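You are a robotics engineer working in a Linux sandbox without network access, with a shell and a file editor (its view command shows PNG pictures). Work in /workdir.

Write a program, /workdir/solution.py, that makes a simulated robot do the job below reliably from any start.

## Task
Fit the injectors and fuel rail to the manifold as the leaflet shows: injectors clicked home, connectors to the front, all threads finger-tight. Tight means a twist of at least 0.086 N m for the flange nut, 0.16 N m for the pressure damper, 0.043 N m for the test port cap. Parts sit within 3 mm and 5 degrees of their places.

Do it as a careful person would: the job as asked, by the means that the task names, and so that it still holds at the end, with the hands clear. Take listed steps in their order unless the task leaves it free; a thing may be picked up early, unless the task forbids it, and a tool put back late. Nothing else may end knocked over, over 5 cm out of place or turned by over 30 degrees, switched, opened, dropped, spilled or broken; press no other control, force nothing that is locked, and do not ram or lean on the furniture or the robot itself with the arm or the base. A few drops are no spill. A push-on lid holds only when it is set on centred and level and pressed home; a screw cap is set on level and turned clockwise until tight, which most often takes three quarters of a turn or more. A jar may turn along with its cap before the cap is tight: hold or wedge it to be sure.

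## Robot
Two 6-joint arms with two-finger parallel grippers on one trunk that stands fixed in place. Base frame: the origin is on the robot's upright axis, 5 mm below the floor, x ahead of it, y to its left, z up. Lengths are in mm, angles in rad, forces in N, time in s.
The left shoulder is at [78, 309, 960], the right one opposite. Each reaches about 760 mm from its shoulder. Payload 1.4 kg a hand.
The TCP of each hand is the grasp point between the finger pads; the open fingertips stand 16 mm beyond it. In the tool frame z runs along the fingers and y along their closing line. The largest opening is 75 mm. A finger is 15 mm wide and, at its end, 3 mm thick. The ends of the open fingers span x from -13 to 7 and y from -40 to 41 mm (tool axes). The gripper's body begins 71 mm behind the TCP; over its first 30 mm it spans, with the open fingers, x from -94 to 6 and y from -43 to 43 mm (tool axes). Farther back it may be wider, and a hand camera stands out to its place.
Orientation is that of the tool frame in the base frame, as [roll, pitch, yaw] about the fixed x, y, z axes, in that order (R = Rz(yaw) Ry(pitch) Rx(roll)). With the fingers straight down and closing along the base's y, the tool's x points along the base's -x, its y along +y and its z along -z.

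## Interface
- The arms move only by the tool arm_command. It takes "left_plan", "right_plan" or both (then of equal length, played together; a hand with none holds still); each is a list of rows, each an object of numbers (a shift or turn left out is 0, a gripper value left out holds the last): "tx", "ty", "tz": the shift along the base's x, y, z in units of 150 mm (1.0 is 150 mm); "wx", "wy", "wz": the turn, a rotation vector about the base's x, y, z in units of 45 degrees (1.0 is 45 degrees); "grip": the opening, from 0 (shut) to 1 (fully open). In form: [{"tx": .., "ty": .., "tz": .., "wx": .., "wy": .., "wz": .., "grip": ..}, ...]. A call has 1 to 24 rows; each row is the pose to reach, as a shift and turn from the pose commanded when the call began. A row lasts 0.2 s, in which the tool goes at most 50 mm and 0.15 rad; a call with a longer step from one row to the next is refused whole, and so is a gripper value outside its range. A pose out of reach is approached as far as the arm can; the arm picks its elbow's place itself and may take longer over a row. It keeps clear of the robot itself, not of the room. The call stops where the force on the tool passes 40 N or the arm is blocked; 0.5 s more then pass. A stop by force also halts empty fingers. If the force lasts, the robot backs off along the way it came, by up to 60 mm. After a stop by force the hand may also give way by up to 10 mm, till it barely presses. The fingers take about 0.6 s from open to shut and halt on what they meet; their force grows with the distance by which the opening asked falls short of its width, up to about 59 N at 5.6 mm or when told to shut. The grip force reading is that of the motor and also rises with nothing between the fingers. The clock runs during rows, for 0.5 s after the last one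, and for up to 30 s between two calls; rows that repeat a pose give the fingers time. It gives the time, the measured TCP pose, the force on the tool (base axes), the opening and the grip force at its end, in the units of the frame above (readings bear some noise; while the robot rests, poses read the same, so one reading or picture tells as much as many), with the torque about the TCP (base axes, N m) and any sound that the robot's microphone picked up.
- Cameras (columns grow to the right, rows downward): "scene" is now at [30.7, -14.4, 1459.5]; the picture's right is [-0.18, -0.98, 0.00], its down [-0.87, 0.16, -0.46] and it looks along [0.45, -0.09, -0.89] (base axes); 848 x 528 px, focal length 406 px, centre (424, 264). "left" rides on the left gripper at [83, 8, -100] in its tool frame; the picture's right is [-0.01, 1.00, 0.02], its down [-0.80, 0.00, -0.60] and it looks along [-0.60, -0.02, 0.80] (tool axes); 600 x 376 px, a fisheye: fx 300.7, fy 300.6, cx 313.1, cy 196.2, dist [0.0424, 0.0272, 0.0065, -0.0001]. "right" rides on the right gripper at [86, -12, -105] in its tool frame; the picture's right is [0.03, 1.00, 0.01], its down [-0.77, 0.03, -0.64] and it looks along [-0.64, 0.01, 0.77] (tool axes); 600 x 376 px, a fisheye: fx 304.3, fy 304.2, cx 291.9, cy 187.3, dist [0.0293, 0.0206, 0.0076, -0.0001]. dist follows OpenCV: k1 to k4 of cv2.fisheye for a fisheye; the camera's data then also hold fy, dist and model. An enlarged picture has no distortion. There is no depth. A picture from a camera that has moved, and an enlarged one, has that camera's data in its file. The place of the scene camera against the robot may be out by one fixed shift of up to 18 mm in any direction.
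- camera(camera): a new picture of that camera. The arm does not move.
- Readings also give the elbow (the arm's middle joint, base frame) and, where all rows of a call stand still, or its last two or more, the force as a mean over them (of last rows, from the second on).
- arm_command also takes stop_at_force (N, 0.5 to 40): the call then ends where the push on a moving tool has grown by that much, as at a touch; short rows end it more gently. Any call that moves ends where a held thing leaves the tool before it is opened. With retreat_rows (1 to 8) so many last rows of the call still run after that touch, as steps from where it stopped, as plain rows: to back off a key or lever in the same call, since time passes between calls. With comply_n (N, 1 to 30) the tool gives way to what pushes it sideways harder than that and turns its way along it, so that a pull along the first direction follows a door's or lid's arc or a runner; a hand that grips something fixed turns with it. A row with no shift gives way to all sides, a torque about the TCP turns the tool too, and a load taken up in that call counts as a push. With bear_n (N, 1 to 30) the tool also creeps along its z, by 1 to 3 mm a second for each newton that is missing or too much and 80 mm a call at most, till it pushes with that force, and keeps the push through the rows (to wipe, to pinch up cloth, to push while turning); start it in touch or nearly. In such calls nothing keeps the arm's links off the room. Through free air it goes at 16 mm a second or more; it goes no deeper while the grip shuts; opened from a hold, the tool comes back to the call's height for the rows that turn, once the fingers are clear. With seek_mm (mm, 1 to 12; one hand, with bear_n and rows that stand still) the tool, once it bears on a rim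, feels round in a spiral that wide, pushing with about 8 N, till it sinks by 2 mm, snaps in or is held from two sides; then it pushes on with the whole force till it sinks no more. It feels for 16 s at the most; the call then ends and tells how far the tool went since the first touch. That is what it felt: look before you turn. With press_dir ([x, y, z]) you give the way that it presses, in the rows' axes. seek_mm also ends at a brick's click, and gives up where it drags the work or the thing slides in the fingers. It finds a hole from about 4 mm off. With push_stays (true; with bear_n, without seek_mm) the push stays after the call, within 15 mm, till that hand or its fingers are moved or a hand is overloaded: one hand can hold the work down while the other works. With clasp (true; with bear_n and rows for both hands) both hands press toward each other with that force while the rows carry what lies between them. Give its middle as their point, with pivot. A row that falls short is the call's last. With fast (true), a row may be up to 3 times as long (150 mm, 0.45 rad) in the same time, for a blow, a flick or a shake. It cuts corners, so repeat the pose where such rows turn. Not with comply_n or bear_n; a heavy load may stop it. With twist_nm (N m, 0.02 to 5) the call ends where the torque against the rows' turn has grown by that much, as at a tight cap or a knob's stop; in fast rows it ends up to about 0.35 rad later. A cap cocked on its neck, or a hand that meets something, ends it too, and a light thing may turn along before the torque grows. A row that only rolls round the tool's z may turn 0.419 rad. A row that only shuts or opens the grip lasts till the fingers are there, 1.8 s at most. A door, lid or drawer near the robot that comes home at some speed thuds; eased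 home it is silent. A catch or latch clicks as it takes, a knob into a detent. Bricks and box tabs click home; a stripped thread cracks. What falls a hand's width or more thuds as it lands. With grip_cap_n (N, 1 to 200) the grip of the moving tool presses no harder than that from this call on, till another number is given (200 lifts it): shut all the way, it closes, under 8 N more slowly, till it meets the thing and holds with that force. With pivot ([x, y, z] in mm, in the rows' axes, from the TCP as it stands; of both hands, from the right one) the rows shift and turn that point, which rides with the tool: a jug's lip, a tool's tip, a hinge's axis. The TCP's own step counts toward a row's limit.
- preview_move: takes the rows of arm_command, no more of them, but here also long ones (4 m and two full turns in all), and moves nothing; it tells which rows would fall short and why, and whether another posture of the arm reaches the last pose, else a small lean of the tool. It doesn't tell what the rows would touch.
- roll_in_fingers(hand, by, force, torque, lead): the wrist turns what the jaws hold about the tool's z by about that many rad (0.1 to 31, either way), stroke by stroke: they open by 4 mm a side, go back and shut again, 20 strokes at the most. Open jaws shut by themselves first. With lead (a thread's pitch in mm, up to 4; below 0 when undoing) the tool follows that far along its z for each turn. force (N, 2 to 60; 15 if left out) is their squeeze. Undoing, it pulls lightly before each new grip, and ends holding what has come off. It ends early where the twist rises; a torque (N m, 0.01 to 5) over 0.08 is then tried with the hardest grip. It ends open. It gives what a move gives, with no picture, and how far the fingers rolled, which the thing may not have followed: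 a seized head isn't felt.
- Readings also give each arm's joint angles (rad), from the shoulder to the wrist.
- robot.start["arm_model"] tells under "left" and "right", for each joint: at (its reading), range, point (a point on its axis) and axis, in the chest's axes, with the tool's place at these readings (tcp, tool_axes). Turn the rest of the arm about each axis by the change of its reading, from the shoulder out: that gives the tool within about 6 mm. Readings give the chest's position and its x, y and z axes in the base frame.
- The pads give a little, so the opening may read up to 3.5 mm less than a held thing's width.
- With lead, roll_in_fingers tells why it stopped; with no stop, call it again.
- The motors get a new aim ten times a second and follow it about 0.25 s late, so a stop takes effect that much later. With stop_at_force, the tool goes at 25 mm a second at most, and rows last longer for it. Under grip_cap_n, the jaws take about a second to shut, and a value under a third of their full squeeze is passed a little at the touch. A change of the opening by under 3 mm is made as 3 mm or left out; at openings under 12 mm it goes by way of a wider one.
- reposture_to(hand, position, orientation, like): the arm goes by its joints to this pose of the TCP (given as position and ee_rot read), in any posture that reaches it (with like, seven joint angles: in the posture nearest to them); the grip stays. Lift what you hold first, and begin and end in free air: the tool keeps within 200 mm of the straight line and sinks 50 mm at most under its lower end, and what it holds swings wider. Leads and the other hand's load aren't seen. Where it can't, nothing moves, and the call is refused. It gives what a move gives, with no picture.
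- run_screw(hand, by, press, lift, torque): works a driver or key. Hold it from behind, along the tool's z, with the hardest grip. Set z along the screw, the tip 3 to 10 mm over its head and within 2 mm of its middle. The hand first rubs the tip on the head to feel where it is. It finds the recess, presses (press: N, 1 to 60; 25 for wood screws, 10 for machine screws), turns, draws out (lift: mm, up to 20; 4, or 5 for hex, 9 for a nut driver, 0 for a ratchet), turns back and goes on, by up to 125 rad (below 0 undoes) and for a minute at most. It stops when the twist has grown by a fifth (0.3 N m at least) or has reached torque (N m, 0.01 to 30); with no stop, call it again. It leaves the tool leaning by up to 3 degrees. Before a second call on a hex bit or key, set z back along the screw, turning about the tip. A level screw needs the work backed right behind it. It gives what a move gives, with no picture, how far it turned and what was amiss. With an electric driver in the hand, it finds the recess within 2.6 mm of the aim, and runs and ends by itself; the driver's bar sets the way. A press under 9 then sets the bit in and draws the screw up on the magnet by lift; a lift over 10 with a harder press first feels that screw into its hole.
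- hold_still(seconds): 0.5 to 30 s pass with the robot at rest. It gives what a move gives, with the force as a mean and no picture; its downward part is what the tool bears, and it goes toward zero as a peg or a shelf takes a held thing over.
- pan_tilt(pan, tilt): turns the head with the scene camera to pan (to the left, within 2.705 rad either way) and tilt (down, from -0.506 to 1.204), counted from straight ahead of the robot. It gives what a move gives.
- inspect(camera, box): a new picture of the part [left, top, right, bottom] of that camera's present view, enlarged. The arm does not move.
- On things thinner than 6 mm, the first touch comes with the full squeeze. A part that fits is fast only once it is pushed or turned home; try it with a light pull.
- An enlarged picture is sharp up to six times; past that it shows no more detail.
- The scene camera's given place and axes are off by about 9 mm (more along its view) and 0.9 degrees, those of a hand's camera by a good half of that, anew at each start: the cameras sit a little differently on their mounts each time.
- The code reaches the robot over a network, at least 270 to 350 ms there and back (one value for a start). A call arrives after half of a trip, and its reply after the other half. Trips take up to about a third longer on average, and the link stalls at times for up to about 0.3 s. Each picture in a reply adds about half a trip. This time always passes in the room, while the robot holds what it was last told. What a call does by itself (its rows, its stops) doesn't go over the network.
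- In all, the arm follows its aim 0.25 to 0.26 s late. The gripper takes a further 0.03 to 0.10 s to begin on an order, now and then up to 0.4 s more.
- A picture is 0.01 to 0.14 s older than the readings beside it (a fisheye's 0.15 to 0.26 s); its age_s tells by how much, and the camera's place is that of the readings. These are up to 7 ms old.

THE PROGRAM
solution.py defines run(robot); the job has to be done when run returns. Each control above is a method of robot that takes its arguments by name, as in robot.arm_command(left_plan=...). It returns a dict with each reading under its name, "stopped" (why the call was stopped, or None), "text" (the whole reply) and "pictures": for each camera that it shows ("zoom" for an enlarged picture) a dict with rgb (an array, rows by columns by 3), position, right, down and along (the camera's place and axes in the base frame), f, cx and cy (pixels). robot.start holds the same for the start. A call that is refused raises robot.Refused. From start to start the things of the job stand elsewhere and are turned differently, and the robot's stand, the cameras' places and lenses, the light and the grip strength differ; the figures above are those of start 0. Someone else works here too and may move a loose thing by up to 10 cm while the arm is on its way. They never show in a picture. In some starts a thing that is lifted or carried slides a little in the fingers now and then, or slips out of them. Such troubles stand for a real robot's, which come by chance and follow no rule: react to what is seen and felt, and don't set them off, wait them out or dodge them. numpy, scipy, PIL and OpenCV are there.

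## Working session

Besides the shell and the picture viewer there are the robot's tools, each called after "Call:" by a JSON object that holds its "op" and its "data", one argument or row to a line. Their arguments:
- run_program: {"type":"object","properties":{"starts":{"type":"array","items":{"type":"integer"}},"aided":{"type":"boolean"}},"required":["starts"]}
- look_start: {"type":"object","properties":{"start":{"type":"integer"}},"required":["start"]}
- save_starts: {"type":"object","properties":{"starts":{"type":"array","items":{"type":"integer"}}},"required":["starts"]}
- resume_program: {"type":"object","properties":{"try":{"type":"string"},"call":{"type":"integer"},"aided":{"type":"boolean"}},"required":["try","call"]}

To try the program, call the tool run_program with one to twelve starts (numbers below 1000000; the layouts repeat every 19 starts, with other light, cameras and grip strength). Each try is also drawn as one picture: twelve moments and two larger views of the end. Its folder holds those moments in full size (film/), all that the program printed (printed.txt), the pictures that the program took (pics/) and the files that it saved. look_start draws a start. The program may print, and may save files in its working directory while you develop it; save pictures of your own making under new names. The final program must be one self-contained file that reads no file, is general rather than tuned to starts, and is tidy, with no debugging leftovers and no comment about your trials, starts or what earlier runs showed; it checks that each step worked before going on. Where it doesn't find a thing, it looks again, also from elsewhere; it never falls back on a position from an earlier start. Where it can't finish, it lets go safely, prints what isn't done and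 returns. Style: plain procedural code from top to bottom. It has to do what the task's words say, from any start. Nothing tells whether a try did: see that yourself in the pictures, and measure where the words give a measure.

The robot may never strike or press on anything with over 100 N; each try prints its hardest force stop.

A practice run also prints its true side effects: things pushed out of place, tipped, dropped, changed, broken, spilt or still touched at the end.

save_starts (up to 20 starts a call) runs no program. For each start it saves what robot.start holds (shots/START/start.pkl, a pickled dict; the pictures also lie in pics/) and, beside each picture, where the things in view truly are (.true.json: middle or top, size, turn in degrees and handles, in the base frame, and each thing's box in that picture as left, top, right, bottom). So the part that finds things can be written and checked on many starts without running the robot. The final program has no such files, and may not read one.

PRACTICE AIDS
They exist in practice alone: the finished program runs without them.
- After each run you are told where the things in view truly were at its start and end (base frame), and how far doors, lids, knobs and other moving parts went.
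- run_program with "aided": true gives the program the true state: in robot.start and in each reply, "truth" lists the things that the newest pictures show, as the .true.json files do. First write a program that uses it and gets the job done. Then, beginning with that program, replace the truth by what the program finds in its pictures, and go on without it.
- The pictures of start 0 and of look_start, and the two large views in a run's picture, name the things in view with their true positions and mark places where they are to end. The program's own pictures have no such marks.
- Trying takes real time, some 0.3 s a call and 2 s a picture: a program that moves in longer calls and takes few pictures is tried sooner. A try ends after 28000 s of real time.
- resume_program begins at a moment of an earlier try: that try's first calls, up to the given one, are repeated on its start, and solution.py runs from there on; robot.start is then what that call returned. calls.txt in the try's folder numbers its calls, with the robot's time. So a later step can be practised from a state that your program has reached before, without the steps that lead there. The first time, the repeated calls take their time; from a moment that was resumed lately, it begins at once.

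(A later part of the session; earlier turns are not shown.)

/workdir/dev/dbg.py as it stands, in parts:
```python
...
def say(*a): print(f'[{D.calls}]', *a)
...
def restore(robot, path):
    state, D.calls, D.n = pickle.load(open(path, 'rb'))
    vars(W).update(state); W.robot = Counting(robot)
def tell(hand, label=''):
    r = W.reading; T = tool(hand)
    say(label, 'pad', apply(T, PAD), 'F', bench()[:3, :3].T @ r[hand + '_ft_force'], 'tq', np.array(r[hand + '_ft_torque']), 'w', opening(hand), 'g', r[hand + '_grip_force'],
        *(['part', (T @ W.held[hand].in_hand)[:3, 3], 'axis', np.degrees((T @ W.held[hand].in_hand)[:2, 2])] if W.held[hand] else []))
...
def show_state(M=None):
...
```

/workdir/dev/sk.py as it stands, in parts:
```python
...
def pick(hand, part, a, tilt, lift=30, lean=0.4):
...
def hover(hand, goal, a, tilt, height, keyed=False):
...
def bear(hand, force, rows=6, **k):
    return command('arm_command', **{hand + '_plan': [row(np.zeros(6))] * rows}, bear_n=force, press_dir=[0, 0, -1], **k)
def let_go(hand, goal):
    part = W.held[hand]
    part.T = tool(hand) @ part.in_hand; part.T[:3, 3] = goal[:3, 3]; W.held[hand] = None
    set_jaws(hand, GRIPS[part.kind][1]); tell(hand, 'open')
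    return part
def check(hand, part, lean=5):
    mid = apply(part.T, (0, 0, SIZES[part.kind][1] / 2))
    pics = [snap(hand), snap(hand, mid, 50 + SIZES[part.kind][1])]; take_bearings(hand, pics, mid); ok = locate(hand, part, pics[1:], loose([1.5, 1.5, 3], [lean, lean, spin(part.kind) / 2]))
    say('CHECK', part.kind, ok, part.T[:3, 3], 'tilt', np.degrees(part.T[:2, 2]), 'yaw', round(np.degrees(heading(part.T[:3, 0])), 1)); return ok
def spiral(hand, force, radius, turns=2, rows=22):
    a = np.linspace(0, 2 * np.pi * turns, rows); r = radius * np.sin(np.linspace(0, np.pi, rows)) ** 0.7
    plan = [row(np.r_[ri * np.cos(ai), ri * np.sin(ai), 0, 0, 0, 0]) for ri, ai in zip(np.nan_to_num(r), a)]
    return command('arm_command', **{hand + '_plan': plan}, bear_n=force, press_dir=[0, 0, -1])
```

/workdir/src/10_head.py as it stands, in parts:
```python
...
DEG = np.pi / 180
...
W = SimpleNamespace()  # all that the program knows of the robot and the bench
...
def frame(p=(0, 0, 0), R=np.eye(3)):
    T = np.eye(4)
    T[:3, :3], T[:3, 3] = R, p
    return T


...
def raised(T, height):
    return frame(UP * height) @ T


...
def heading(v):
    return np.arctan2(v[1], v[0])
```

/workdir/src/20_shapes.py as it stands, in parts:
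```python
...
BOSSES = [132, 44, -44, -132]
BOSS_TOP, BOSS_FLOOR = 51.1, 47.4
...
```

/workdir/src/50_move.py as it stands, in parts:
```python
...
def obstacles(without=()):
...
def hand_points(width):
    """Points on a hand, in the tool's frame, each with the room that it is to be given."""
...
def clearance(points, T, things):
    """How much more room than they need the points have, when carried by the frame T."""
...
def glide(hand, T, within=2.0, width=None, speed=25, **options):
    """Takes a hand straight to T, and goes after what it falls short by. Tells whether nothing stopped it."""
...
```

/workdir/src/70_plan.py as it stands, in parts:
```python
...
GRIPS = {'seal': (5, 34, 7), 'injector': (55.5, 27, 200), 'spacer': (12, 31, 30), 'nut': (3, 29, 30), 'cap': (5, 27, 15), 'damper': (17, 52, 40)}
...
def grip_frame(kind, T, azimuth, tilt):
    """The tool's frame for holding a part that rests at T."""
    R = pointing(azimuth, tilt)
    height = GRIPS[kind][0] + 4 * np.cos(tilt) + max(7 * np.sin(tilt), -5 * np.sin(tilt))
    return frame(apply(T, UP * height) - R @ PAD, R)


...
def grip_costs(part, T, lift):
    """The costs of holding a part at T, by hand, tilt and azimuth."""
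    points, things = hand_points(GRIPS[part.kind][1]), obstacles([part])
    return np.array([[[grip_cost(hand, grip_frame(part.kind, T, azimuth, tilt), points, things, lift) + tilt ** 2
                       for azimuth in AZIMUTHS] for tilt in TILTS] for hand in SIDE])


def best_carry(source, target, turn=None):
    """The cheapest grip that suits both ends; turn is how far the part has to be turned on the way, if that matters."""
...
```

```bash
cd /workdir && cat src/60_see.py src/70_plan.py dev/dbg.py dev/sk.py dev/x2.py mk.sh dev/lib.py
```

```text
# ---------------------------------------------------------------- looking

def placed(parts):
    return [moved(SHAPES[part.kind], part.T) for part in parts if part.T is not None]


def blockers(hand, without=None):
    """All that hides things from a hand's camera, but for the manifold and the part without."""
    solids = own_hand(hand) + sum([shape['solids'] for shape in placed(part for part in W.parts if part is not without)], [])
    if W.held[hand] and W.held[hand] is not without:
        solids += moved(SHAPES[W.held[hand].kind], tool(hand) @ W.held[hand].in_hand)['solids']
    return solids


def take_bearings(hand, pics, pivot):
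    """Learns from pictures of the manifold where the hand is."""
    return learn(lambda x: eye(hand, x), MANIFOLD, pics, pivot, blockers(hand))


def calibrate(hand):
    """Learns how the camera sits from its own fingers, and the joints' errors from views of the manifold."""
    for width in (20, 45, 75):
        set_jaws(hand, width)
        pic = snap(hand, tool(hand)[:3, 3], 60 + width)
        learn(lambda x: mount(hand, x), finger_shape(opening(hand)), [pic], np.zeros(3), [PALM])
    random, views = np.random.default_rng(1), []
    for _ in range(1500):
        R = pointing(random.uniform(-np.pi, np.pi), random.uniform(-10, 45) * DEG)
        T = frame((random.uniform(-160, 120), random.uniform(-260, 260), random.uniform(200, 240)), R)
        seen = apply(inv(T @ mount(hand)), [(x, y, 40) for x in (0, 90) for y in BOSSES])
        share = np.mean((abs(seen[:, 0]) < seen[:, 2]) & (abs(seen[:, 1]) < 0.6 * seen[:, 2]) & (seen[:, 2] < 420))
        if share > 0.6 and strain(hand, T) < 1 and clearance(hand_points(75), T, obstacles()) > 18:
            views.append(joints_for(hand, T))
    if not views:
        return False
    done = [np.median(views, axis=0)]
    for k in range(5):
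        distance = np.min([norm(views - q, axis=1) for q in done], axis=0)
        done.append(views[distance.argmax() if k else distance.argmin()])
        travel(hand, done[-1])
        take_bearings(hand, [snap(hand)], np.array([40, 0, 40.0]))
    park(hand)
    return True


def locate(hand, part, pics, spread):
    """Fits a part that rests somewhere. Tells whether it is there."""
    middle = apply(part.T, (0, 0, SIZES[part.kind][1] / 2))
    pics = [{**pic, 'T': eye(hand)} for pic in pics]
    fit = search(SHAPES[part.kind], part.T, pics, spread, middle, blockers(hand, part) + MANIFOLD['solids'])
    DEBUG('locate', fit, part, pics)
    if fit.quality > 0.35 and fit.count > 25:
        part.T = fit.T
        return True
    return False


def locate_in_hand(hand, pics, spread):
    """Fits the part that a hand holds. Tells whether it is as expected."""
    part = W.held[hand]
    T = tool(hand)
    pics = [{**pic, 'T': eye(hand)} for pic in pics]
    shape = SHAPES[part.kind]
    if part.kind == 'seal':
        across = part.in_hand[1, :3]
        shape = moved(shape, frame(R=np.eye(3) - np.outer(across, across) * (1 - min(1, (opening(hand) + 0.3) / 21.9))))
    fit = search(shape, T @ part.in_hand, pics, np.kron(np.eye(2), T[:3, :3]) @ spread, apply(T, PAD), blockers(hand, part) + MANIFOLD['solids'])
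    DEBUG('held', fit, part, pics, shape)
    if fit.quality > 0.3 and fit.count > 25:
        part.in_hand = inv(T) @ fit.T
        return True
    return False


# ---------------------------------------------------------------- choosing a grip

AZIMUTHS = np.arange(24) * 15 * DEG
TILTS = np.array([0, 10, 20, 30, 40]) * DEG
# How each kind is held: the fingertips' height over its foot, the opening to come with, and the grip's force.
GRIPS = {'seal': (5, 34, 7), 'injector': (55.5, 27, 200), 'spacer': (12, 31, 30), 'nut': (3, 29, 30), 'cap': (5, 27, 15), 'damper': (17, 52, 40)}


def backed(T, by):
    return T @ frame((0, 0, -by))


def grip_frame(kind, T, azimuth, tilt):
    """The tool's frame for holding a part that rests at T."""
    R = pointing(azimuth, tilt)
    height = GRIPS[kind][0] + 4 * np.cos(tilt) + max(7 * np.sin(tilt), -5 * np.sin(tilt))
    return frame(apply(T, UP * height) - R @ PAD, R)


def grip_cost(hand, T, points, things, lift):
    """The cost of a grip at T that the hand comes to along its fingers and lifts straight up from."""
    cost = strain(hand, T)
    if cost < np.inf:
        cost = max(cost, strain(hand, backed(T, 40)), strain(hand, raised(T, lift)))
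    for by in (0, 15, 40):
        if cost < np.inf:
            room = clearance(points, backed(T, by), things)
            cost += max(0, 1 - room / 5) / 2 if room > 0 else np.inf
    return cost


def grip_costs(part, T, lift):
    """The costs of holding a part at T, by hand, tilt and azimuth."""
    points, things = hand_points(GRIPS[part.kind][1]), obstacles([part])
    return np.array([[[grip_cost(hand, grip_frame(part.kind, T, azimuth, tilt), points, things, lift) + tilt ** 2
                       for azimuth in AZIMUTHS] for tilt in TILTS] for hand in SIDE])


def best_carry(source, target, turn=None):
    """The cheapest grip that suits both ends; turn is how far the part has to be turned on the way, if that matters."""
    if turn is None:
        total = source[..., :, None] + target[..., None, :]
    else:
        k = int(np.round(turn / AZIMUTHS[1]))
        total = source[..., :, None] + target[..., None, :] + np.where(np.roll(np.eye(len(AZIMUTHS)), k, 1), 0, np.inf)
    hand, tilt, start, end = np.unravel_index(total.argmin(), total.shape)
    return SimpleNamespace(cost=total.min(), hand=list(SIDE)[hand], tilt=TILTS[tilt], start=AZIMUTHS[start], end=AZIMUTHS[end])


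# ---------------------------------------------------------------- development only
import pickle, time, os
np.set_printoptions(precision=2, suppress=True, linewidth=200)
D = SimpleNamespace(n=0, calls=0, pics=[], t0=time.time())
VERBOSE = False
def deg(x): return np.r_[x[:3], np.degrees(x[3:])]
def overlay(name, pic, shape, solids=()):
    im = np.ascontiguousarray(np.clip(pic['rgb'][:, :, ::-1] * 1.4, 0, 255).astype(np.uint8))
    P = outline(shape, pic, solids, 5)[0]
    if len(P):
        for u, v in project(pic, P): im[int(round(v)), int(round(u))] = (0, 255, 0)
    D.n += 1
    cv2.imwrite(f'o{D.n:03d}_{name}.jpg', im, [cv2.IMWRITE_JPEG_QUALITY, 92])
def DEBUG(what, fit, *a):
    if what == 'learn':
        if norm(fit.x) > 3.5 or not a[1] or VERBOSE: print(f'  [{D.calls}] learn q={fit.quality:.2f} n={fit.count} |x|={norm(fit.x):.1f}', deg(untwist(fit.T, a[0])), 'sd', np.sqrt(np.diag(fit.spread))[:3], '' if a[1] else 'REJECTED')
    elif what == 'locate':
        overlay('locate_' + a[0].kind, a[1][-1], moved(SHAPES[a[0].kind], fit.T))
        print(f'  [{D.calls}] locate {a[0].kind} o{D.n} q={fit.quality:.2f} n={fit.count}', deg(gap(a[0].T, fit.T)), fit.T[:3, 3])
    elif what == 'held':
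        hand = [h for h in SIDE if W.held[h] is a[0]][0]
        overlay('held_' + a[0].kind, a[1][-1], moved(a[2], fit.T))
        print(f'  [{D.calls}] held {a[0].kind} o{D.n} q={fit.quality:.2f} n={fit.count}', deg(gap(a[0].in_hand, inv(tool(hand)) @ fit.T)), 'sd', np.sqrt(np.diag(fit.spread))[:3])
def say(*a): print(f'[{D.calls}]', *a)
class Counting:
    def __init__(self, robot): self.robot, self.start = robot, robot.start
    def __getattr__(self, name):
        def call(**k):
            D.calls += 1
            r = getattr(self.robot, name)(**k)
            if 'truth' in r: D.truth = r['truth']
            if r.get('stopped'): say('stopped:', r['stopped'])
            extra = [l for l in r['text'].split('\n') if not l.startswith(('time', 'left', 'right', 'chest', 'head', 'truth', 'pictures', 'stopped'))]
            extra = [l for l in extra if l.strip()]
            if extra and name not in ('camera', 'inspect'): say('  text:', ' | '.join(extra)[:400])
            return r
        return call
def checkpoint(name):
    state = {k: v for k, v in vars(W).items() if k != 'robot'}
    pickle.dump((state, D.calls, D.n), open(f'ck_{name}.pkl', 'wb')); say('CHECKPOINT', name, 'real', round(time.time() - D.t0))
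def restore(robot, path):
    state, D.calls, D.n = pickle.load(open(path, 'rb'))
    vars(W).update(state); W.robot = Counting(robot)
def tell(hand, label=''):
    r = W.reading; T = tool(hand)
    say(label, 'pad', apply(T, PAD), 'F', bench()[:3, :3].T @ r[hand + '_ft_force'], 'tq', np.array(r[hand + '_ft_torque']), 'w', opening(hand), 'g', r[hand + '_grip_force'],
        *(['part', (T @ W.held[hand].in_hand)[:3, 3], 'axis', np.degrees((T @ W.held[hand].in_hand)[:2, 2])] if W.held[hand] else []))
KINDS = {'injector seal': 'seal', 'rail spacer': 'spacer', 'flange nut': 'nut', 'test port cap': 'cap', 'pressure damper': 'damper', 'orange injector': 'injector', 'fuel rail': 'rail'}
def true_bench(truth):
    rail = [t for t in truth if t['name'] == 'fuel rail'][0]
    A = rz(np.radians(rail['yaw'] + 90)); O = np.array(rail['centre'], float); O[2] = rail['foot_top_z'][0] - 5
    return frame(O + A @ [86.6, -5.2, 0], A)
def true_parts(truth, M):
    parts = []
    for t in truth:
        if t['name'] in KINDS:
            kind = KINDS[t['name']]; p = apply(inv(M), t['centre']); yaw = np.radians(t['yaw']) - heading(M[:3, 0])
            T = frame((*p[:2], 0), rz(yaw + (np.pi / 6 if kind == 'nut' else 0)))
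            if kind == 'rail': T = frame(RAIL_STAND)
            if kind == 'injector':
                R = rz(yaw - np.pi / 2); T = frame(np.r_[p[:2], 4.5] - R @ [8, 0, 0], R)
            parts.append(SimpleNamespace(kind=kind, T=T, in_hand=None, home=False))
    return parts
def begin_aided(robot):
    W.robot, W.reading = Counting(robot), robot.start
    W.lenses = robot.start['pictures']; W.head = stated_pose(W.lenses['scene'])
    W.mounts = {hand: inv(read_pose(hand)) @ stated_pose(W.lenses[hand]) for hand in SIDE}
    W.held = {hand: None for hand in SIDE}
    M = D.M = true_bench(robot.start['truth'])
    W.x = np.r_[M[:3, 3], heading(M[:3, 0]), np.zeros(6), ARM_MEAN, ARM_MEAN]; W.P = np.diag(STATE_SPREAD ** 2)
    W.parts = true_parts(robot.start['truth'], M)
    for hand in SIDE: park(hand)
    learn(lambda x: eye('scene', x), MANIFOLD, [snap('scene', np.array([10, 30, 30.]), 340)], np.array([40, 0, 40.]), [])
    snap('scene')
    W.parts = true_parts(D.truth, M)
    for hand in SIDE: calibrate(hand)
    show_state(M)
def show_state(M=None):
    sd = np.sqrt(np.diag(W.P))
    say('bench', W.x[:3], np.degrees(W.x[3]), 'sd', sd[:3], *(['true', M[:3, 3], np.degrees(heading(M[:3, 0]))] if M is not None else []))
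    for hand in SIDE:
        b = W.x[BLOCK[hand]].reshape(6, 6)
        say(hand, 'off', np.degrees(b[0]), 'slope', np.degrees(b[1]), 'sag', np.degrees(b[2]) * 1000, 'mount', deg(b[4]), 'foot', deg(b[5]))


def spin(kind): return {'injector': 12, 'nut': 20, 'damper': 20}.get(kind, 0.01)
def pick(hand, part, a, tilt, lift=30, lean=0.4):
    low, width, force = GRIPS[part.kind]
    travel(hand, backed(grip_frame(part.kind, part.T, a, tilt), 40), width)
    mid = apply(part.T, (0, 0, SIZES[part.kind][1] / 2))
    pics = [snap(hand), snap(hand, mid, 50 + SIZES[part.kind][1])]
    take_bearings(hand, pics[:1], mid)
    assert locate(hand, part, pics[1:], loose([5, 5, 2], [lean, lean, spin(part.kind)]))
    T = grip_frame(part.kind, part.T, a, tilt)
    glide(hand, backed(T, 10), 4); glide(hand, T, 1); say('grasp err', deg(gap(tool(hand), T)))
    assert locate(hand, part, [snap(hand, mid, 40 + SIZES[part.kind][1])], loose(2, [1, 1, spin(part.kind) / 4]))
    set_jaws(hand, 0, force); tell(hand, 'shut')
    part.in_hand = inv(tool(hand)) @ part.T
    R = Rotation.from_rotvec([np.arcsin(-part.in_hand[1, 2]) * np.sign(-part.in_hand[2, 2]), 0, 0]).as_matrix()
    part.in_hand = frame(PAD - R @ PAD, R) @ part.in_hand
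    part.in_hand[1, 3] = 0; part.T = None; W.held[hand] = part
    nudge(hand, UP * lift, 3); tell(hand, 'up')
def in_hand_spread(hand, kind, mm, degrees):
    ray = unit(PAD - mount(hand)[:3, 3]); S = loose([mm, .4, mm], degrees)
    if kind == 'seal': S[:3, :3] = (np.eye(3) - 0.9 * np.outer(ray, ray)) @ S[:3, :3]
    return S
def hover(hand, goal, a, tilt, height, keyed=False):
    part = W.held[hand]
    travel(hand, raised(grip_frame(part.kind, goal, a, tilt), height + 12))
    for k in range(3):
        pics = ([snap(hand)] if k < 1 else []) + [snap(hand, apply(tool(hand) @ part.in_hand, (0, 0, SIZES[part.kind][1] / 2 - 8)), 65 + SIZES[part.kind][1])]
        take_bearings(hand, pics, goal[:3, 3])
        assert locate_in_hand(hand, pics[-1:], in_hand_spread(hand, part.kind, 1, [.7, 2, spin(part.kind) / 4]))
        now = tool(hand) @ part.in_hand
        want = raised(goal, height) if keyed else frame(goal[:3, 3] + UP * height, Rotation.from_rotvec(np.cross(now[:3, 2], UP)).as_matrix() @ now[:3, :3])
        say('hover err', deg(gap(now, want)))
        if k < 2: glide(hand, want @ inv(part.in_hand), 0.6)
    tell(hand, 'hover')
def bear(hand, force, rows=6, **k):
    return command('arm_command', **{hand + '_plan': [row(np.zeros(6))] * rows}, bear_n=force, press_dir=[0, 0, -1], **k)
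def let_go(hand, goal):
    part = W.held[hand]
    part.T = tool(hand) @ part.in_hand; part.T[:3, 3] = goal[:3, 3]; W.held[hand] = None
    set_jaws(hand, GRIPS[part.kind][1]); tell(hand, 'open')
    return part
def check(hand, part, lean=5):
    mid = apply(part.T, (0, 0, SIZES[part.kind][1] / 2))
    pics = [snap(hand), snap(hand, mid, 50 + SIZES[part.kind][1])]; take_bearings(hand, pics, mid); ok = locate(hand, part, pics[1:], loose([1.5, 1.5, 3], [lean, lean, spin(part.kind) / 2]))
    say('CHECK', part.kind, ok, part.T[:3, 3], 'tilt', np.degrees(part.T[:2, 2]), 'yaw', round(np.degrees(heading(part.T[:3, 0])), 1)); return ok
def spiral(hand, force, radius, turns=2, rows=22):
    a = np.linspace(0, 2 * np.pi * turns, rows); r = radius * np.sin(np.linspace(0, np.pi, rows)) ** 0.7
    plan = [row(np.r_[ri * np.cos(ai), ri * np.sin(ai), 0, 0, 0, 0]) for ri, ai in zip(np.nan_to_num(r), a)]
    return command('arm_command', **{hand + '_plan': plan}, bear_n=force, press_dir=[0, 0, -1])
def run(robot):
    restore(robot, '/workdir/runs/010_start4/ck_cal.pkl')
    goal = frame((0, -132, BOSS_FLOOR))
    part = [p for p in W.parts if p.kind == 'seal'][3]
    hand, a, tilt = 'right', 0.0, 10 * DEG
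    for mode, grip, off in [('bear', 10, (0, 0)), ('spiral', 12, (0, 1.2)), ('spiral', 12, (1.2, 0)), ('seek', 22, (1.2, 0)), ('seek', 22, (-1, -1)), ('spiral', 12, (-1.2, 0)), ('bear', 10, (0, 0)), ('bear', 10, (0, 0))]:
        say('=====', mode, off)
        GRIPS['seal'] = (5, 34, grip)
        pick(hand, part, a, tilt)
        hover(hand, frame((*off, 0)) @ goal, a, tilt, 6)
        if mode == 'bear': bear(hand, 4)
        elif mode == 'spiral': bear(hand, 3); tell(hand, 'touch'); spiral(hand, 3, 2.5)
        else: bear(hand, 8, seek_mm=3)
        tell(hand, mode)
        bear(hand, 1); tell(hand, 'unload')
        let_go(hand, goal)
        glide(hand, raised(grip_frame('seal', goal, a, tilt), 14), 5); assert check(hand, part)
#!/bin/bash
# development build: src + debugging helpers + the given experiment files
cd /workdir && cat src/[1-8]*.py dev/dbg.py "$@" > solution.py && python -m py_compile solution.py && wc -l solution.py
import glob,json
for f in sorted(glob.glob('/workdir/src/[1-8]*.py'))+['/workdir/dev/dbg.py']: exec(compile(open(f).read(),f,'exec'))
import sys; sys.path.insert(0,'/workdir/dev')
from mont import mont
def loadpic(path):
    c=json.load(open(path[:-4]+'.json')); c['rgb']=cv2.imread(path)[:,:,::-1].copy(); c['T']=stated_pose(c); return c
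def drawn(pic,shape,solids=(),gain=1.4,spacing=5,im=None,col=(0,255,0)):
    if im is None: im=np.ascontiguousarray(np.clip(pic['rgb'][:,:,::-1]*float(gain),0,255).astype(np.uint8))
    P=outline(shape,pic,solids,spacing)[0]
    if len(P):
        for u,v in project(pic,P): im[int(round(v)),int(round(u))]=col
    return im
```

View /workdir/start0/pics/000_scene.png

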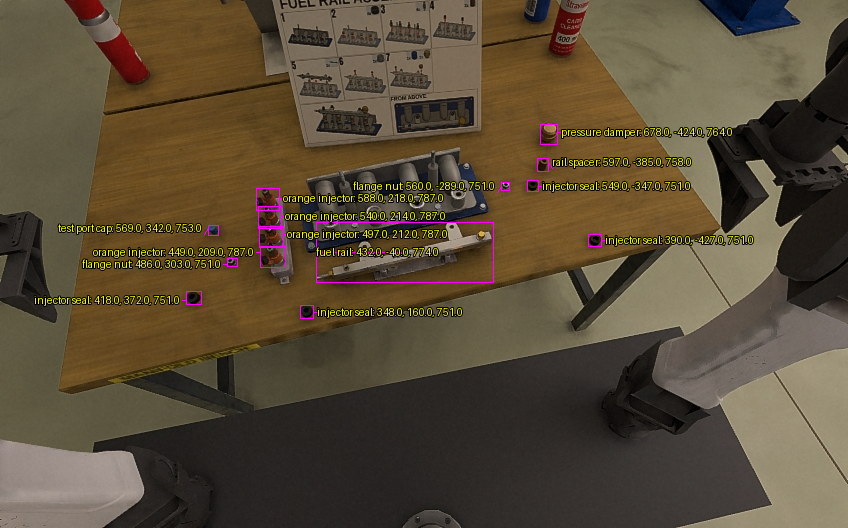

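```bash
cd /workdir && ls runs && ls runs/$(ls runs | tail -1) | head -50 && tail -60 runs/$(ls runs | tail -1)/printed.txt && ls pics | head -50
```

```text
001_start0
004_start0
005_start0
005_start3
006_start10
006_start2
007_start3
008_start3
009_start3
010_start4
011_start4
012_start4
calls.txt
film
film.png
o001_locate_seal.jpg
o002_locate_seal.jpg
o003_held_seal.jpg
o004_held_seal.jpg
o005_held_seal.jpg
o006_locate_seal.jpg
o007_locate_seal.jpg
o008_locate_seal.jpg
o009_held_seal.jpg
pics
printed.txt
solution.py
[40] ===== bear (0, 0)
  [43] locate seal o1 q=0.75 n=538 [-1.36 -0.26  0.61 -0.1  -0.12  0.  ] [  39.5  -306.89    0.61]
[45] grasp err [-0.44  0.27 -0.55 -0.08  0.19 -0.24]
  [46] locate seal o2 q=0.69 n=590 [-0.75  0.49 -0.64  0.01  0.14  0.  ] [  38.75 -306.39   -0.03]
[47] shut pad [  39.97 -307.21   11.33] F [-0.09 -0.5   1.6 ] tq [-0.01  0.03  0.  ] w 20.1 g 7.1
[48] up pad [  38.88 -307.5    38.42] F [ 2.4   0.24 -1.5 ] tq [ 0.   -0.03  0.01] w 20.1 g 7.3 part [  37.67 -307.49   27.07] axis [ 0.05 -0.07]
  [51] held seal o3 q=0.56 n=386 [ 0.04  0.23  0.02 -0.36 -0.23  0.  ] sd [0.07 0.04 0.07]
[51] hover err [  0.51   0.91 -13.1   -0.39   0.09  -0.  ]
  [53] learn q=0.58 n=1211 |x|=4.9 [-0.92  1.34 -0.54  0.03  0.04  0.05] sd [0.07 0.03 0.1 ] 
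  [53] held seal o4 q=0.56 n=385 [ 0.04  0.03 -0.01 -0.08  0.03  0.  ] sd [0.07 0.04 0.07]
[53] hover err [-0.51  1.44 -0.24 -0.03  0.01  0.  ]
  [58] held seal o5 q=0.56 n=382 [-0.   -0.06 -0.01 -0.06 -0.03  0.  ] sd [0.07 0.04 0.07]
[58] hover err [ 0.59 -0.13  1.5   0.29 -0.24  0.  ]
[58] hover pad [   0.78 -131.91   63.26] F [ 0.51 -0.49 -0.2 ] tq [-0.02  0.03  0.  ] w 20.1 g 6.8 part [  -0.59 -131.87   51.9 ] axis [0.24 0.29]
[59] bear pad [   0.53 -132.88   61.4 ] F [1.3  0.02 6.3 ] tq [ 0.02  0.05 -0.03] w 20.1 g 7.3 part [  -0.87 -132.84   50.04] axis [0.35 0.29]
[60] unload pad [   0.54 -132.68   61.68] F [1.38 0.92 2.3 ] tq [-0.02  0.04  0.  ] w 20.1 g 7.0 part [  -0.83 -132.64   50.32] axis [0.24 0.29]
[61] open pad [  -0.07 -135.96   61.07] F [ 0.81 -0.79  2.4 ] tq [ 0.09  0.01 -0.08] w 34.0 g 0.0
  [64] locate seal o6 q=0.68 n=504 [-1.01 -0.42  3.24 -0.13  0.96  0.  ] [  -1.01 -132.42   50.64]
[64] CHECK seal True [  -1.01 -132.42   50.64] tilt [1.2  0.41] yaw 110.1
[64] ===== spiral (0, 1.2)
  [67] locate seal o7 q=0.70 n=526 [ 0.18  0.51  0.46 -0.11 -0.03  0.  ] [  -0.82 -131.9    51.1 ]
[73] grasp err [ 3.03  0.08  0.02 -0.46 -1.1  -0.33]
  [74] locate seal o8 q=0.71 n=518 [-1.49 -3.27 -8.04 -0.69  0.96 -0.  ] [  -2.31 -135.18   43.06]
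[75] shut pad [   2.59 -132.69   53.75] F [-0.41  0.29 13.2 ] tq [-0.01  0.16  0.01] w 20.1 g 10.9
[76] up pad [   6.55 -132.34   75.62] F [ 0.41 -0.79 -0.5 ] tq [0.04 0.02 0.04] w 19.8 g 10.2 part [   1.88 -132.39   64.8 ] axis [1.11 0.6 ]
  [79] held seal o9 q=0.17 n=440 [ 1.03 -0.53  1.19  0.27 -1.22 -0.  ] sd [0.08 0.05 0.08]
Traceback (most recent call last):
  File "solution.py", line 976, in run
    hover(hand, frame((*off, 0)) @ goal, a, tilt, 6)
    ~~~~~^^^^^^^^^^^^^^^^^^^^^^^^^^^^^^^^^^^^^^^^^^^
  File "solution.py", line 946, in hover
    assert locate_in_hand(hand, pics[-1:], in_hand_spread(hand, part.kind, 1, [.7, 2, spin(part.kind) / 4]))
           ~~~~~~~~~~~~~~^^^^^^^^^^^^^^^^^^^^^^^^^^^^^^^^^^^^^^^^^^^^^^^^^^^^^^^^^^^^^^^^^^^^^^^^^^^^^^^^^^^
AssertionError
m0.png
m1.png
m2.png
v.png
w.png
```

```bash
cd /workdir && sed -n 58,82p runs/012_start4/calls.txt | cut -c1-260; python dev/mont.py 3 420 1.0 runs/012_start4/o006* runs/012_start4/o007* runs/012_start4/o008* runs/012_start4/o009* runs/012_start4/o005* runs/012_start4/o002*; cat dev/mont.py
```

```text
58 93.2 s inspect
59 95.7 s arm_command
60 97.7 s arm_command
61 99.0 s arm_command
62 100.0 s arm_command
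63 100.4 s camera
64 100.9 s inspect
65 102.5 s arm_command
66 102.8 s camera
67 103.3 s inspect
68 105.1 s arm_command
69 106.2 s arm_command
70 107.2 s arm_command
71 108.2 s arm_command
72 109.4 s arm_command
73 110.5 s arm_command
74 110.8 s inspect
75 115.3 s arm_command
76 116.8 s arm_command
77 117.8 s arm_command
78 118.2 s camera
79 118.7 s inspect
import sys,cv2,numpy as np
def mont(files,out,cols,w,h=None,gain=1.0,label=True):
    ims=[cv2.imread(f) if isinstance(f,str) else f for f in files]
    h=h or int(max(i.shape[0]*w/i.shape[1] for i in ims))
    W=np.zeros((h*((len(ims)+cols-1)//cols),w*cols,3),np.uint8)
    for k,i in enumerate(ims):
        s=min(w/i.shape[1],h/i.shape[0]); i=cv2.resize(i,None,fx=s,fy=s,interpolation=cv2.INTER_AREA)[:h,:w]
        i=np.clip(i.astype(float)*gain,0,255).astype(np.uint8)
        if label and isinstance(files[k],str): cv2.putText(i,files[k].split('/')[-1][:-4],(3,12),0,.42,(0,255,255),1)
        W[k//cols*h:k//cols*h+i.shape[0],k%cols*w:k%cols*w+i.shape[1]]=i
    cv2.imwrite(out,W)
if __name__=='__main__':
    mont(sys.argv[4:],'/workdir/pics/v.png',int(sys.argv[1]),int(sys.argv[2]),gain=float(sys.argv[3]))
```

View /workdir/pics/v.png

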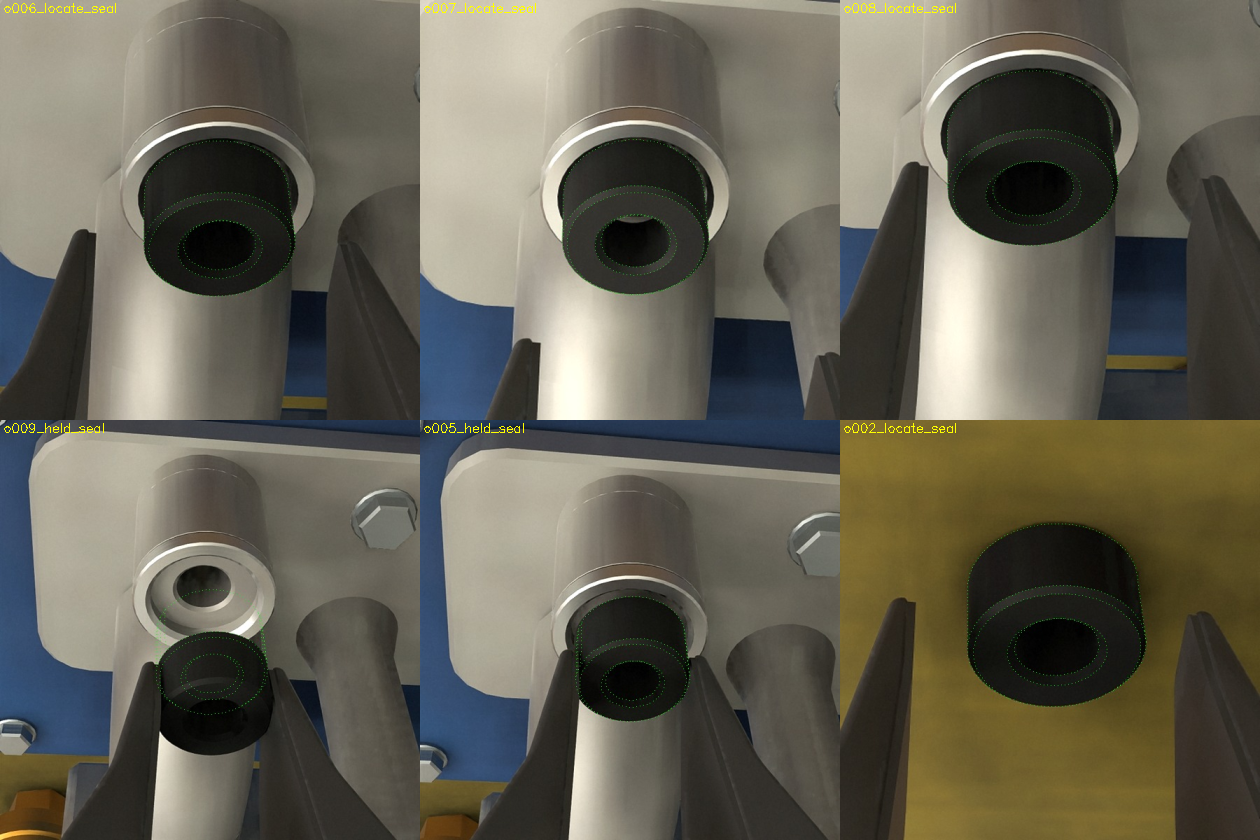

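```bash
cd /workdir && cat > dev/t.py <<'E'
exec(open('/workdir/dev/lib.py').read())
restore(SimpleNamespace(start=None),'/workdir/runs/010_start4/ck_cal.pkl')
goal=frame((0,-132,BOSS_FLOOR))
for w in (20,26,34):
    print(w,[round(clearance(hand_points(w),grip_frame('seal',goal,a*DEG,10*DEG),obstacles()),1) for a in range(0,360,30)])
t=time.time()
part=[p for p in W.parts if p.kind=='seal'][3]
for y in BOSSES:
    c=grip_costs(part,frame((0,y,BOSS_FLOOR)),20)
    print(y); print(np.where(np.isinf(c),9,c).round(1)[:, :3])
print(time.time()-t)
for p in W.parts: print(p.kind,p.T[:3,3], round(np.degrees(heading(p.T[:3,0]))))
show_state()
E
python dev/t.py
```

```text
20 [np.float64(-3.6), np.float64(-0.8), np.float64(-7.0), np.float64(-2.3), np.float64(-2.2), np.float64(-2.9), np.float64(1.3), np.float64(1.3), np.float64(1.3), np.float64(1.3), np.float64(-2.9), np.float64(-4.5)]
26 [np.float64(-3.6), np.float64(-1.3), np.float64(-5.8), np.float64(-3.8), np.float64(-2.2), np.float64(-2.9), np.float64(1.3), np.float64(1.3), np.float64(1.3), np.float64(1.3), np.float64(-2.9), np.float64(-4.5)]
34 [np.float64(-4.9), np.float64(-5.1), np.float64(-1.9), np.float64(-4.7), np.float64(-2.2), np.float64(-2.9), np.float64(3.1), np.float64(3.1), np.float64(3.1), np.float64(3.1), np.float64(-2.9), np.float64(-4.5)]
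132
[[[9.  9.  9.  9.  9.  0.3 0.6 9.  9.  9.  9.  9.  9.  9.  9.  9.  9.  9.  9.  9.  9.  9.  9.  9. ]
  [9.  9.  9.  9.  9.  0.4 0.9 9.  9.  9.  9.  9.  9.  9.  9.  9.  9.  9.  9.  9.  9.  0.5 9.  9. ]
  [9.  0.3 9.  9.  9.  9.  9.  9.  9.  9.  9.  9.  9.  9.  9.  9.  0.8 9.  9.  0.3 0.3 0.3 0.4 9. ]]

 [[9.  9.  9.  9.  9.  9.  9.  9.  9.  9.  9.  9.  9.  9.  9.  9.  9.  9.  9.  9.  9.  9.  9.  9. ]
  [9.  9.  9.  9.  9.  9.  9.  9.  9.  9.  9.  9.  9.  9.  9.  9.  9.  9.  9.  9.  9.  9.  9.  9. ]
  [9.  9.  9.  9.  9.  9.  9.  9.  9.  9.  9.  9.  9.  9.  9.  9.  9.  9.  9.  9.  9.  9.  9.  9. ]]]
44
[[[9.  9.  9.  9.  9.  9.  9.  9.  9.  9.  9.  9.  9.  9.  1.1 0.3 0.3 0.3 0.3 0.3 9.  9.  9.  9. ]
  [9.  9.  9.  0.5 9.  9.  9.  9.  9.  9.  9.  9.  9.  9.  9.  0.4 0.2 0.2 0.2 0.4 9.  9.  9.  9. ]
  [9.  9.  0.4 0.4 0.4 1.3 9.  9.  9.  9.  9.  9.  9.  9.  9.  0.9 0.4 0.3 9.  9.  9.  9.  9.  0.3]]

 [[9.  9.  9.  9.  9.  9.  9.  9.  9.  9.  9.  1.4 9.  9.  9.  9.  9.  9.  9.  9.  9.  9.  9.  9. ]
  [9.  9.  9.  1.5 9.  9.  9.  9.  9.  9.  9.  9.  9.  9.  9.  9.  9.  9.  9.  9.  9.  9.  9.  9. ]
  [9.  9.  0.4 0.3 0.3 0.3 9.  9.  9.  9.  9.  9.  9.  9.  9.  9.  9.  9.  9.  9.  9.  9.  9.  0.4]]]
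-44
[[[9.  9.  9.  9.  9.  1.  9.  9.  9.  9.  9.  9.  9.  9.  9.  9.  9.  9.  9.  9.  9.  9.  9.  9. ]
  [9.  9.  9.  9.  9.  9.  9.  9.  9.  9.  9.  9.  9.  9.  9.  9.  9.  9.  9.  9.  9.  0.5 9.  9. ]
  [9.  0.3 9.  9.  9.  9.  9.  9.  9.  9.  9.  9.  9.  9.  9.  9.  9.  9.  9.  0.3 0.3 0.3 0.4 9. ]]

 [[9.  9.  9.  9.  9.  0.4 0.4 0.3 0.3 0.3 0.5 9.  9.  9.  9.  9.  9.  9.  9.  9.  9.  9.  9.  9. ]
  [9.  9.  9.  9.  9.  0.4 0.2 0.2 0.2 0.2 0.8 9.  9.  9.  9.  9.  9.  9.  9.  9.  9.  0.5 9.  9. ]
  [9.  0.3 9.  9.  9.  9.  9.  0.3 0.4 0.5 1.6 9.  9.  9.  9.  9.  9.  9.  9.  9.  0.9 0.4 0.4 9. ]]]
-132
[[[9.  9.  9.  9.  9.  9.  9.  9.  9.  9.  9.  9.  9.  1.6 9.  9.  9.  9.  9.  9.  9.  9.  9.  9. ]
  [9.  9.  9.  9.  9.  9.  9.  9.  9.  9.  9.  9.  9.  9.  9.  9.  9.  9.  9.  9.  9.  9.  9.  9. ]
  [9.  9.  1.9 9.  9.  9.  9.  9.  9.  9.  9.  9.  9.  9.  9.  9.  1.2 0.4 9.  9.  9.  9.  9.  0.3]]

 [[9.  9.  9.  9.  9.  9.  9.  9.  9.  9.  9.  9.  9.  9.  9.  9.  9.  9.  9.  0.4 9.  9.  9.  9. ]
  [9.  9.  9.  0.5 9.  9.  9.  9.  9.  9.  9.  9.  9.  9.  9.  9.  9.  9.  9.  0.8 9.  9.  9.  9. ]
  [9.  9.  0.4 0.3 0.3 0.3 9.  9.  0.4 9.  9.  9.  9.  9.  9.  9.  9.  9.  9.  9.  9.  9.  9.  0.3]]]
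0.8057208061218262
seal [  21.54 -230.95    0.  ] -22
seal [ -41.13 -365.06    0.  ] 145
seal [184.91 264.98   0.  ] -88
seal [  40.86 -306.62    0.  ] 110
rail [-106.2  -10.     5. ] 0
spacer [131.82 -74.     0.  ] -6
spacer [ 205.2  -152.73    0.  ] -71
injector [-52.18 245.27   4.5 ] 110
injector [ -5.81 245.71   4.5 ] 98
injector [ 39.59 246.19   4.5 ] 116
injector [ 85.74 246.39   4.5 ] 102
nut [142.58 455.27   0.  ] 147
nut [-65.   429.64   0.  ] -80
damper [ 151.59 -175.67    0.  ] -77
cap [-35.69 412.15   0.  ] -154
[40] bench [405.68  41.91 743.76] -0.9702829129792963 sd [4.26 4.19 4.02]
[40] left off [ 0.16  0.12 -0.48  1.01 -1.1  -1.84] slope [-0.04  0.14 -0.1   0.05 -0.34 -0.02] sag [ 0.    0.67  1.41  3.2   4.03 -0.  ] mount [-5.33 -2.59  4.04 -0.36  0.05  0.41] foot [-4.69  0.47  0.03  0.2  -0.18 -0.01]
[40] right off [0.26 0.1  0.37 2.43 1.06 0.69] slope [-0.19  0.03  0.02 -0.    0.02  0.06] sag [0.   0.64 1.64 2.72 3.43 0.01] mount [-2.97 -2.03 -6.82  0.3  -0.84  0.29] foot [ 1.88 -1.36  0.95 -0.06 -0.05  0.01]
```

```bash
cd /workdir
cat > dev/x2.py <<'E'
def run(robot):
    restore(robot, '/workdir/runs/010_start4/ck_cal.pkl')
    goal = frame((0, -44, BOSS_FLOOR))
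    part = [p for p in W.parts if p.kind == 'seal'][3]
    c = best_carry(grip_costs(part, part.T, 30), grip_costs(part, goal, 20)); say(c)
    hand, a0, a, tilt = c.hand, c.start, c.end, c.tilt
    for mode, grip, off in [('spiral', 12, (0, 0)), ('spiral', 12, (0, 1.2)), ('spiral', 12, (1.2, 0)), ('seek', 22, (1.2, 0)), ('seek', 22, (-1, -1)), ('spiral', 12, (-1.2, 0)), ('spiral', 12, (1.5, 1.5)), ('bear', 10, (0, 0)), ('bear', 10, (0, 0))]:
        say('=====', mode, off)
        GRIPS['seal'] = (5, 34, grip)
        pick(hand, part, a0, tilt); a0 = a
        hover(hand, frame((*off, 0)) @ goal, a, tilt, 7)
        if mode == 'bear': bear(hand, 4)
        elif mode == 'spiral': bear(hand, 3); tell(hand, 'touch'); spiral(hand, 3, 3)
        else: bear(hand, 8, seek_mm=3)
        tell(hand, mode)
        bear(hand, 1); tell(hand, 'unload')
        let_go(hand, goal)
        glide(hand, raised(grip_frame('seal', goal, a, tilt), 14), 5); assert check(hand, part)
E
./mk.sh dev/sk.py dev/x2.py
```

```text
984 solution.py
```

Call:
{"op": "resume_program", "data": {
  "try": "010_start4",
  "call": 40,
  "aided": true
}}

```text
start 4: the program crashed; ended at 285 s after 148 calls; force stops 0; side effects: inj seal3 is still touched; picture: runs/013_start4/film.png
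truly, at the start (base frame, mm): injector seal middle [435.0, -188.0, 749.0], turned -23.0 degrees; injector seal middle [370.0, -321.0, 749.0], turned 144.0 degrees; injector seal middle [607.0, 305.0, 749.0], turned -89.0 degrees; injector seal middle [453.0, -264.0, 749.0], turned 109.0 degrees; fuel rail middle [331.0, 50.0, 771.0], turned -91.0 degrees; rail spacer middle [620.0, -113.0, 755.0], turned -72.0 degrees; orange injector middle [367.0, 297.0, 785.0], turned -161.0 degrees; orange injector middle [415.0, 297.0, 785.0], turned -173.0 degrees; orange injector middle [458.0, 296.0, 785.0], turned -155.0 degrees; orange injector middle [506.0, 296.0, 785.0], turned -169.0 degrees; flange nut middle [568.0, 496.0, 748.0], turned 116.0 degrees; flange nut middle [360.0, 474.0, 748.0], turned -111.0 degrees; pressure damper middle [566.0, -135.0, 761.0], turned -78.0 degrees; test port cap middle [389.0, 456.0, 751.0], turned -155.0 degrees
truly, at the end (base frame, mm): injector seal middle [435.0, -188.0, 749.0], turned -23.0 degrees; injector seal middle [370.0, -321.0, 749.0], turned 144.0 degrees; injector seal middle [607.0, 305.0, 749.0], turned -89.0 degrees; injector seal middle [418.0, -1.0, 818.0], turned 162.0 degrees; fuel rail middle [331.0, 50.0, 771.0], turned -91.0 degrees; rail spacer middle [548.0, -33.0, 755.0], turned -7.0 degrees; orange injector middle [367.0, 297.0, 785.0], turned -161.0 degrees; orange injector middle [415.0, 297.0, 785.0], turned -173.0 degrees; orange injector middle [458.0, 296.0, 785.0], turned -155.0 degrees; orange injector middle [506.0, 296.0, 785.0], turned -169.0 degrees; flange nut middle [568.0, 496.0, 748.0], turned 116.0 degrees; flange nut middle [360.0, 474.0, 748.0], turned -111.0 degrees; pressure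 damper middle [566.0, -135.0, 761.0], turned -78.0 degrees; test port cap middle [389.0, 456.0, 751.0], turned -155.0 degrees; leaflet middle [792.0, 67.0, 875.0], turned -91.0 degrees
over err [ -1.09   1.24 -12.51  -0.2   -0.95  -0.  ]
  [166] held seal o28 q=0.39 n=455 [-0.01  0.03 -0.02 -0.23 -0.05  0.  ] sd [0.06 0.05 0.08]
[166] hover err [-0.68 -1.65 -2.2   0.02 -0.21  0.  ]
  [171] held seal o29 q=0.40 n=455 [ 0.01 -0.   -0.01 -0.12 -0.    0.  ] sd [0.05 0.04 0.08]
[171] hover err [ 0.15  0.5  -0.19  0.17  0.16 -0.  ]
[171] hover pad [ -0.22 -46.02  63.78] F [ 0.89  0.52 -0.1 ] tq [-0.02 -0.01  0.02] w 18.4 g 20.0 part [ -1.15 -45.5   54.59] axis [-0.16  0.17]
[172]   text: the right tool went since the first touch: [0.0, -0.2, -2.2]
[172] seek pad [ -0.14 -47.2   55.34] F [-2.88 -1.45  7.9 ] tq [-0.06  0.07  0.01] w 18.4 g 19.8 part [ -0.84 -46.53  46.14] axis [-1.6  -0.75]
[173] unload pad [ -0.03 -47.21  56.31] F [-1.89 -0.83  2.9 ] tq [ 0.   -0.04 -0.04] w 18.4 g 20.2 part [ -0.78 -46.53  47.12] axis [-1.28 -0.88]
[174] open pad [ -3.42 -50.67  54.33] F [-0.79 -0.61 -1.8 ] tq [-0.04  0.01 -0.01] w 33.6 g 0.9
  [177] locate seal o30 q=0.65 n=477 [ 0.62 -0.44  0.93  1.19  0.23  0.  ] [  0.62 -44.44  48.33]
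[177] CHECK seal True [  0.62 -44.44  48.33] tilt [-1.05 -2.07] yaw 153.6
[177] ===== spiral (-1.2, 0)
  [180] locate seal o31 q=0.61 n=516 [-0.26  0.02  0.81  0.03  0.11  0.  ] [  0.37 -44.42  49.14]
[182] grasp err [-0.17  0.54  0.38 -0.01 -0.08  0.15]
  [183] locate seal o32 q=0.65 n=560 [ 0.08 -0.29 -0.98 -0.2  -0.32  0.  ] [  0.45 -44.71  48.16]
[184] shut pad [  0.25 -45.84  56.25] F [-2.17 -1.64  0.5 ] tq [-0.02  0.01  0.02] w 20.1 g 7.7
[185] up pad [ -0.06 -43.8   84.93] F [ 0.09  0.7  -0.6 ] tq [ 0.02 -0.01  0.02] w 20.1 g 8.0 part [ -0.59 -43.28  76.82] axis [ 0.74 -0.65]
  [188] learn q=0.45 n=3079 |x|=3.9 [-1.3   1.36 -0.91 -0.01  0.11  0.18] sd [0.05 0.04 0.09] 
  [188] held seal o33 q=0.16 n=390 [-0.13  0.15 -0.12 -0.35 -0.11  0.  ] sd [0.06 0.06 0.08]
Traceback (most recent call last):
  File "solution.py", line 977, in run
    hover(hand, frame((*off, 0)) @ goal, a, tilt, 7)
    ~~~~~^^^^^^^^^^^^^^^^^^^^^^^^^^^^^^^^^^^^^^^^^^^
  File "solution.py", line 946, in hover
    assert locate_in_hand(hand, pics[-1:], in_hand_spread(hand, part.kind, 1, [.7, 2, spin(part.kind) / 4]))
           ~~~~~~~~~~~~~~^^^^^^^^^^^^^^^^^^^^^^^^^^^^^^^^^^^^^^^^^^^^^^^^^^^^^^^^^^^^^^^^^^^^^^^^^^^^^^^^^^^
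AssertionError
```

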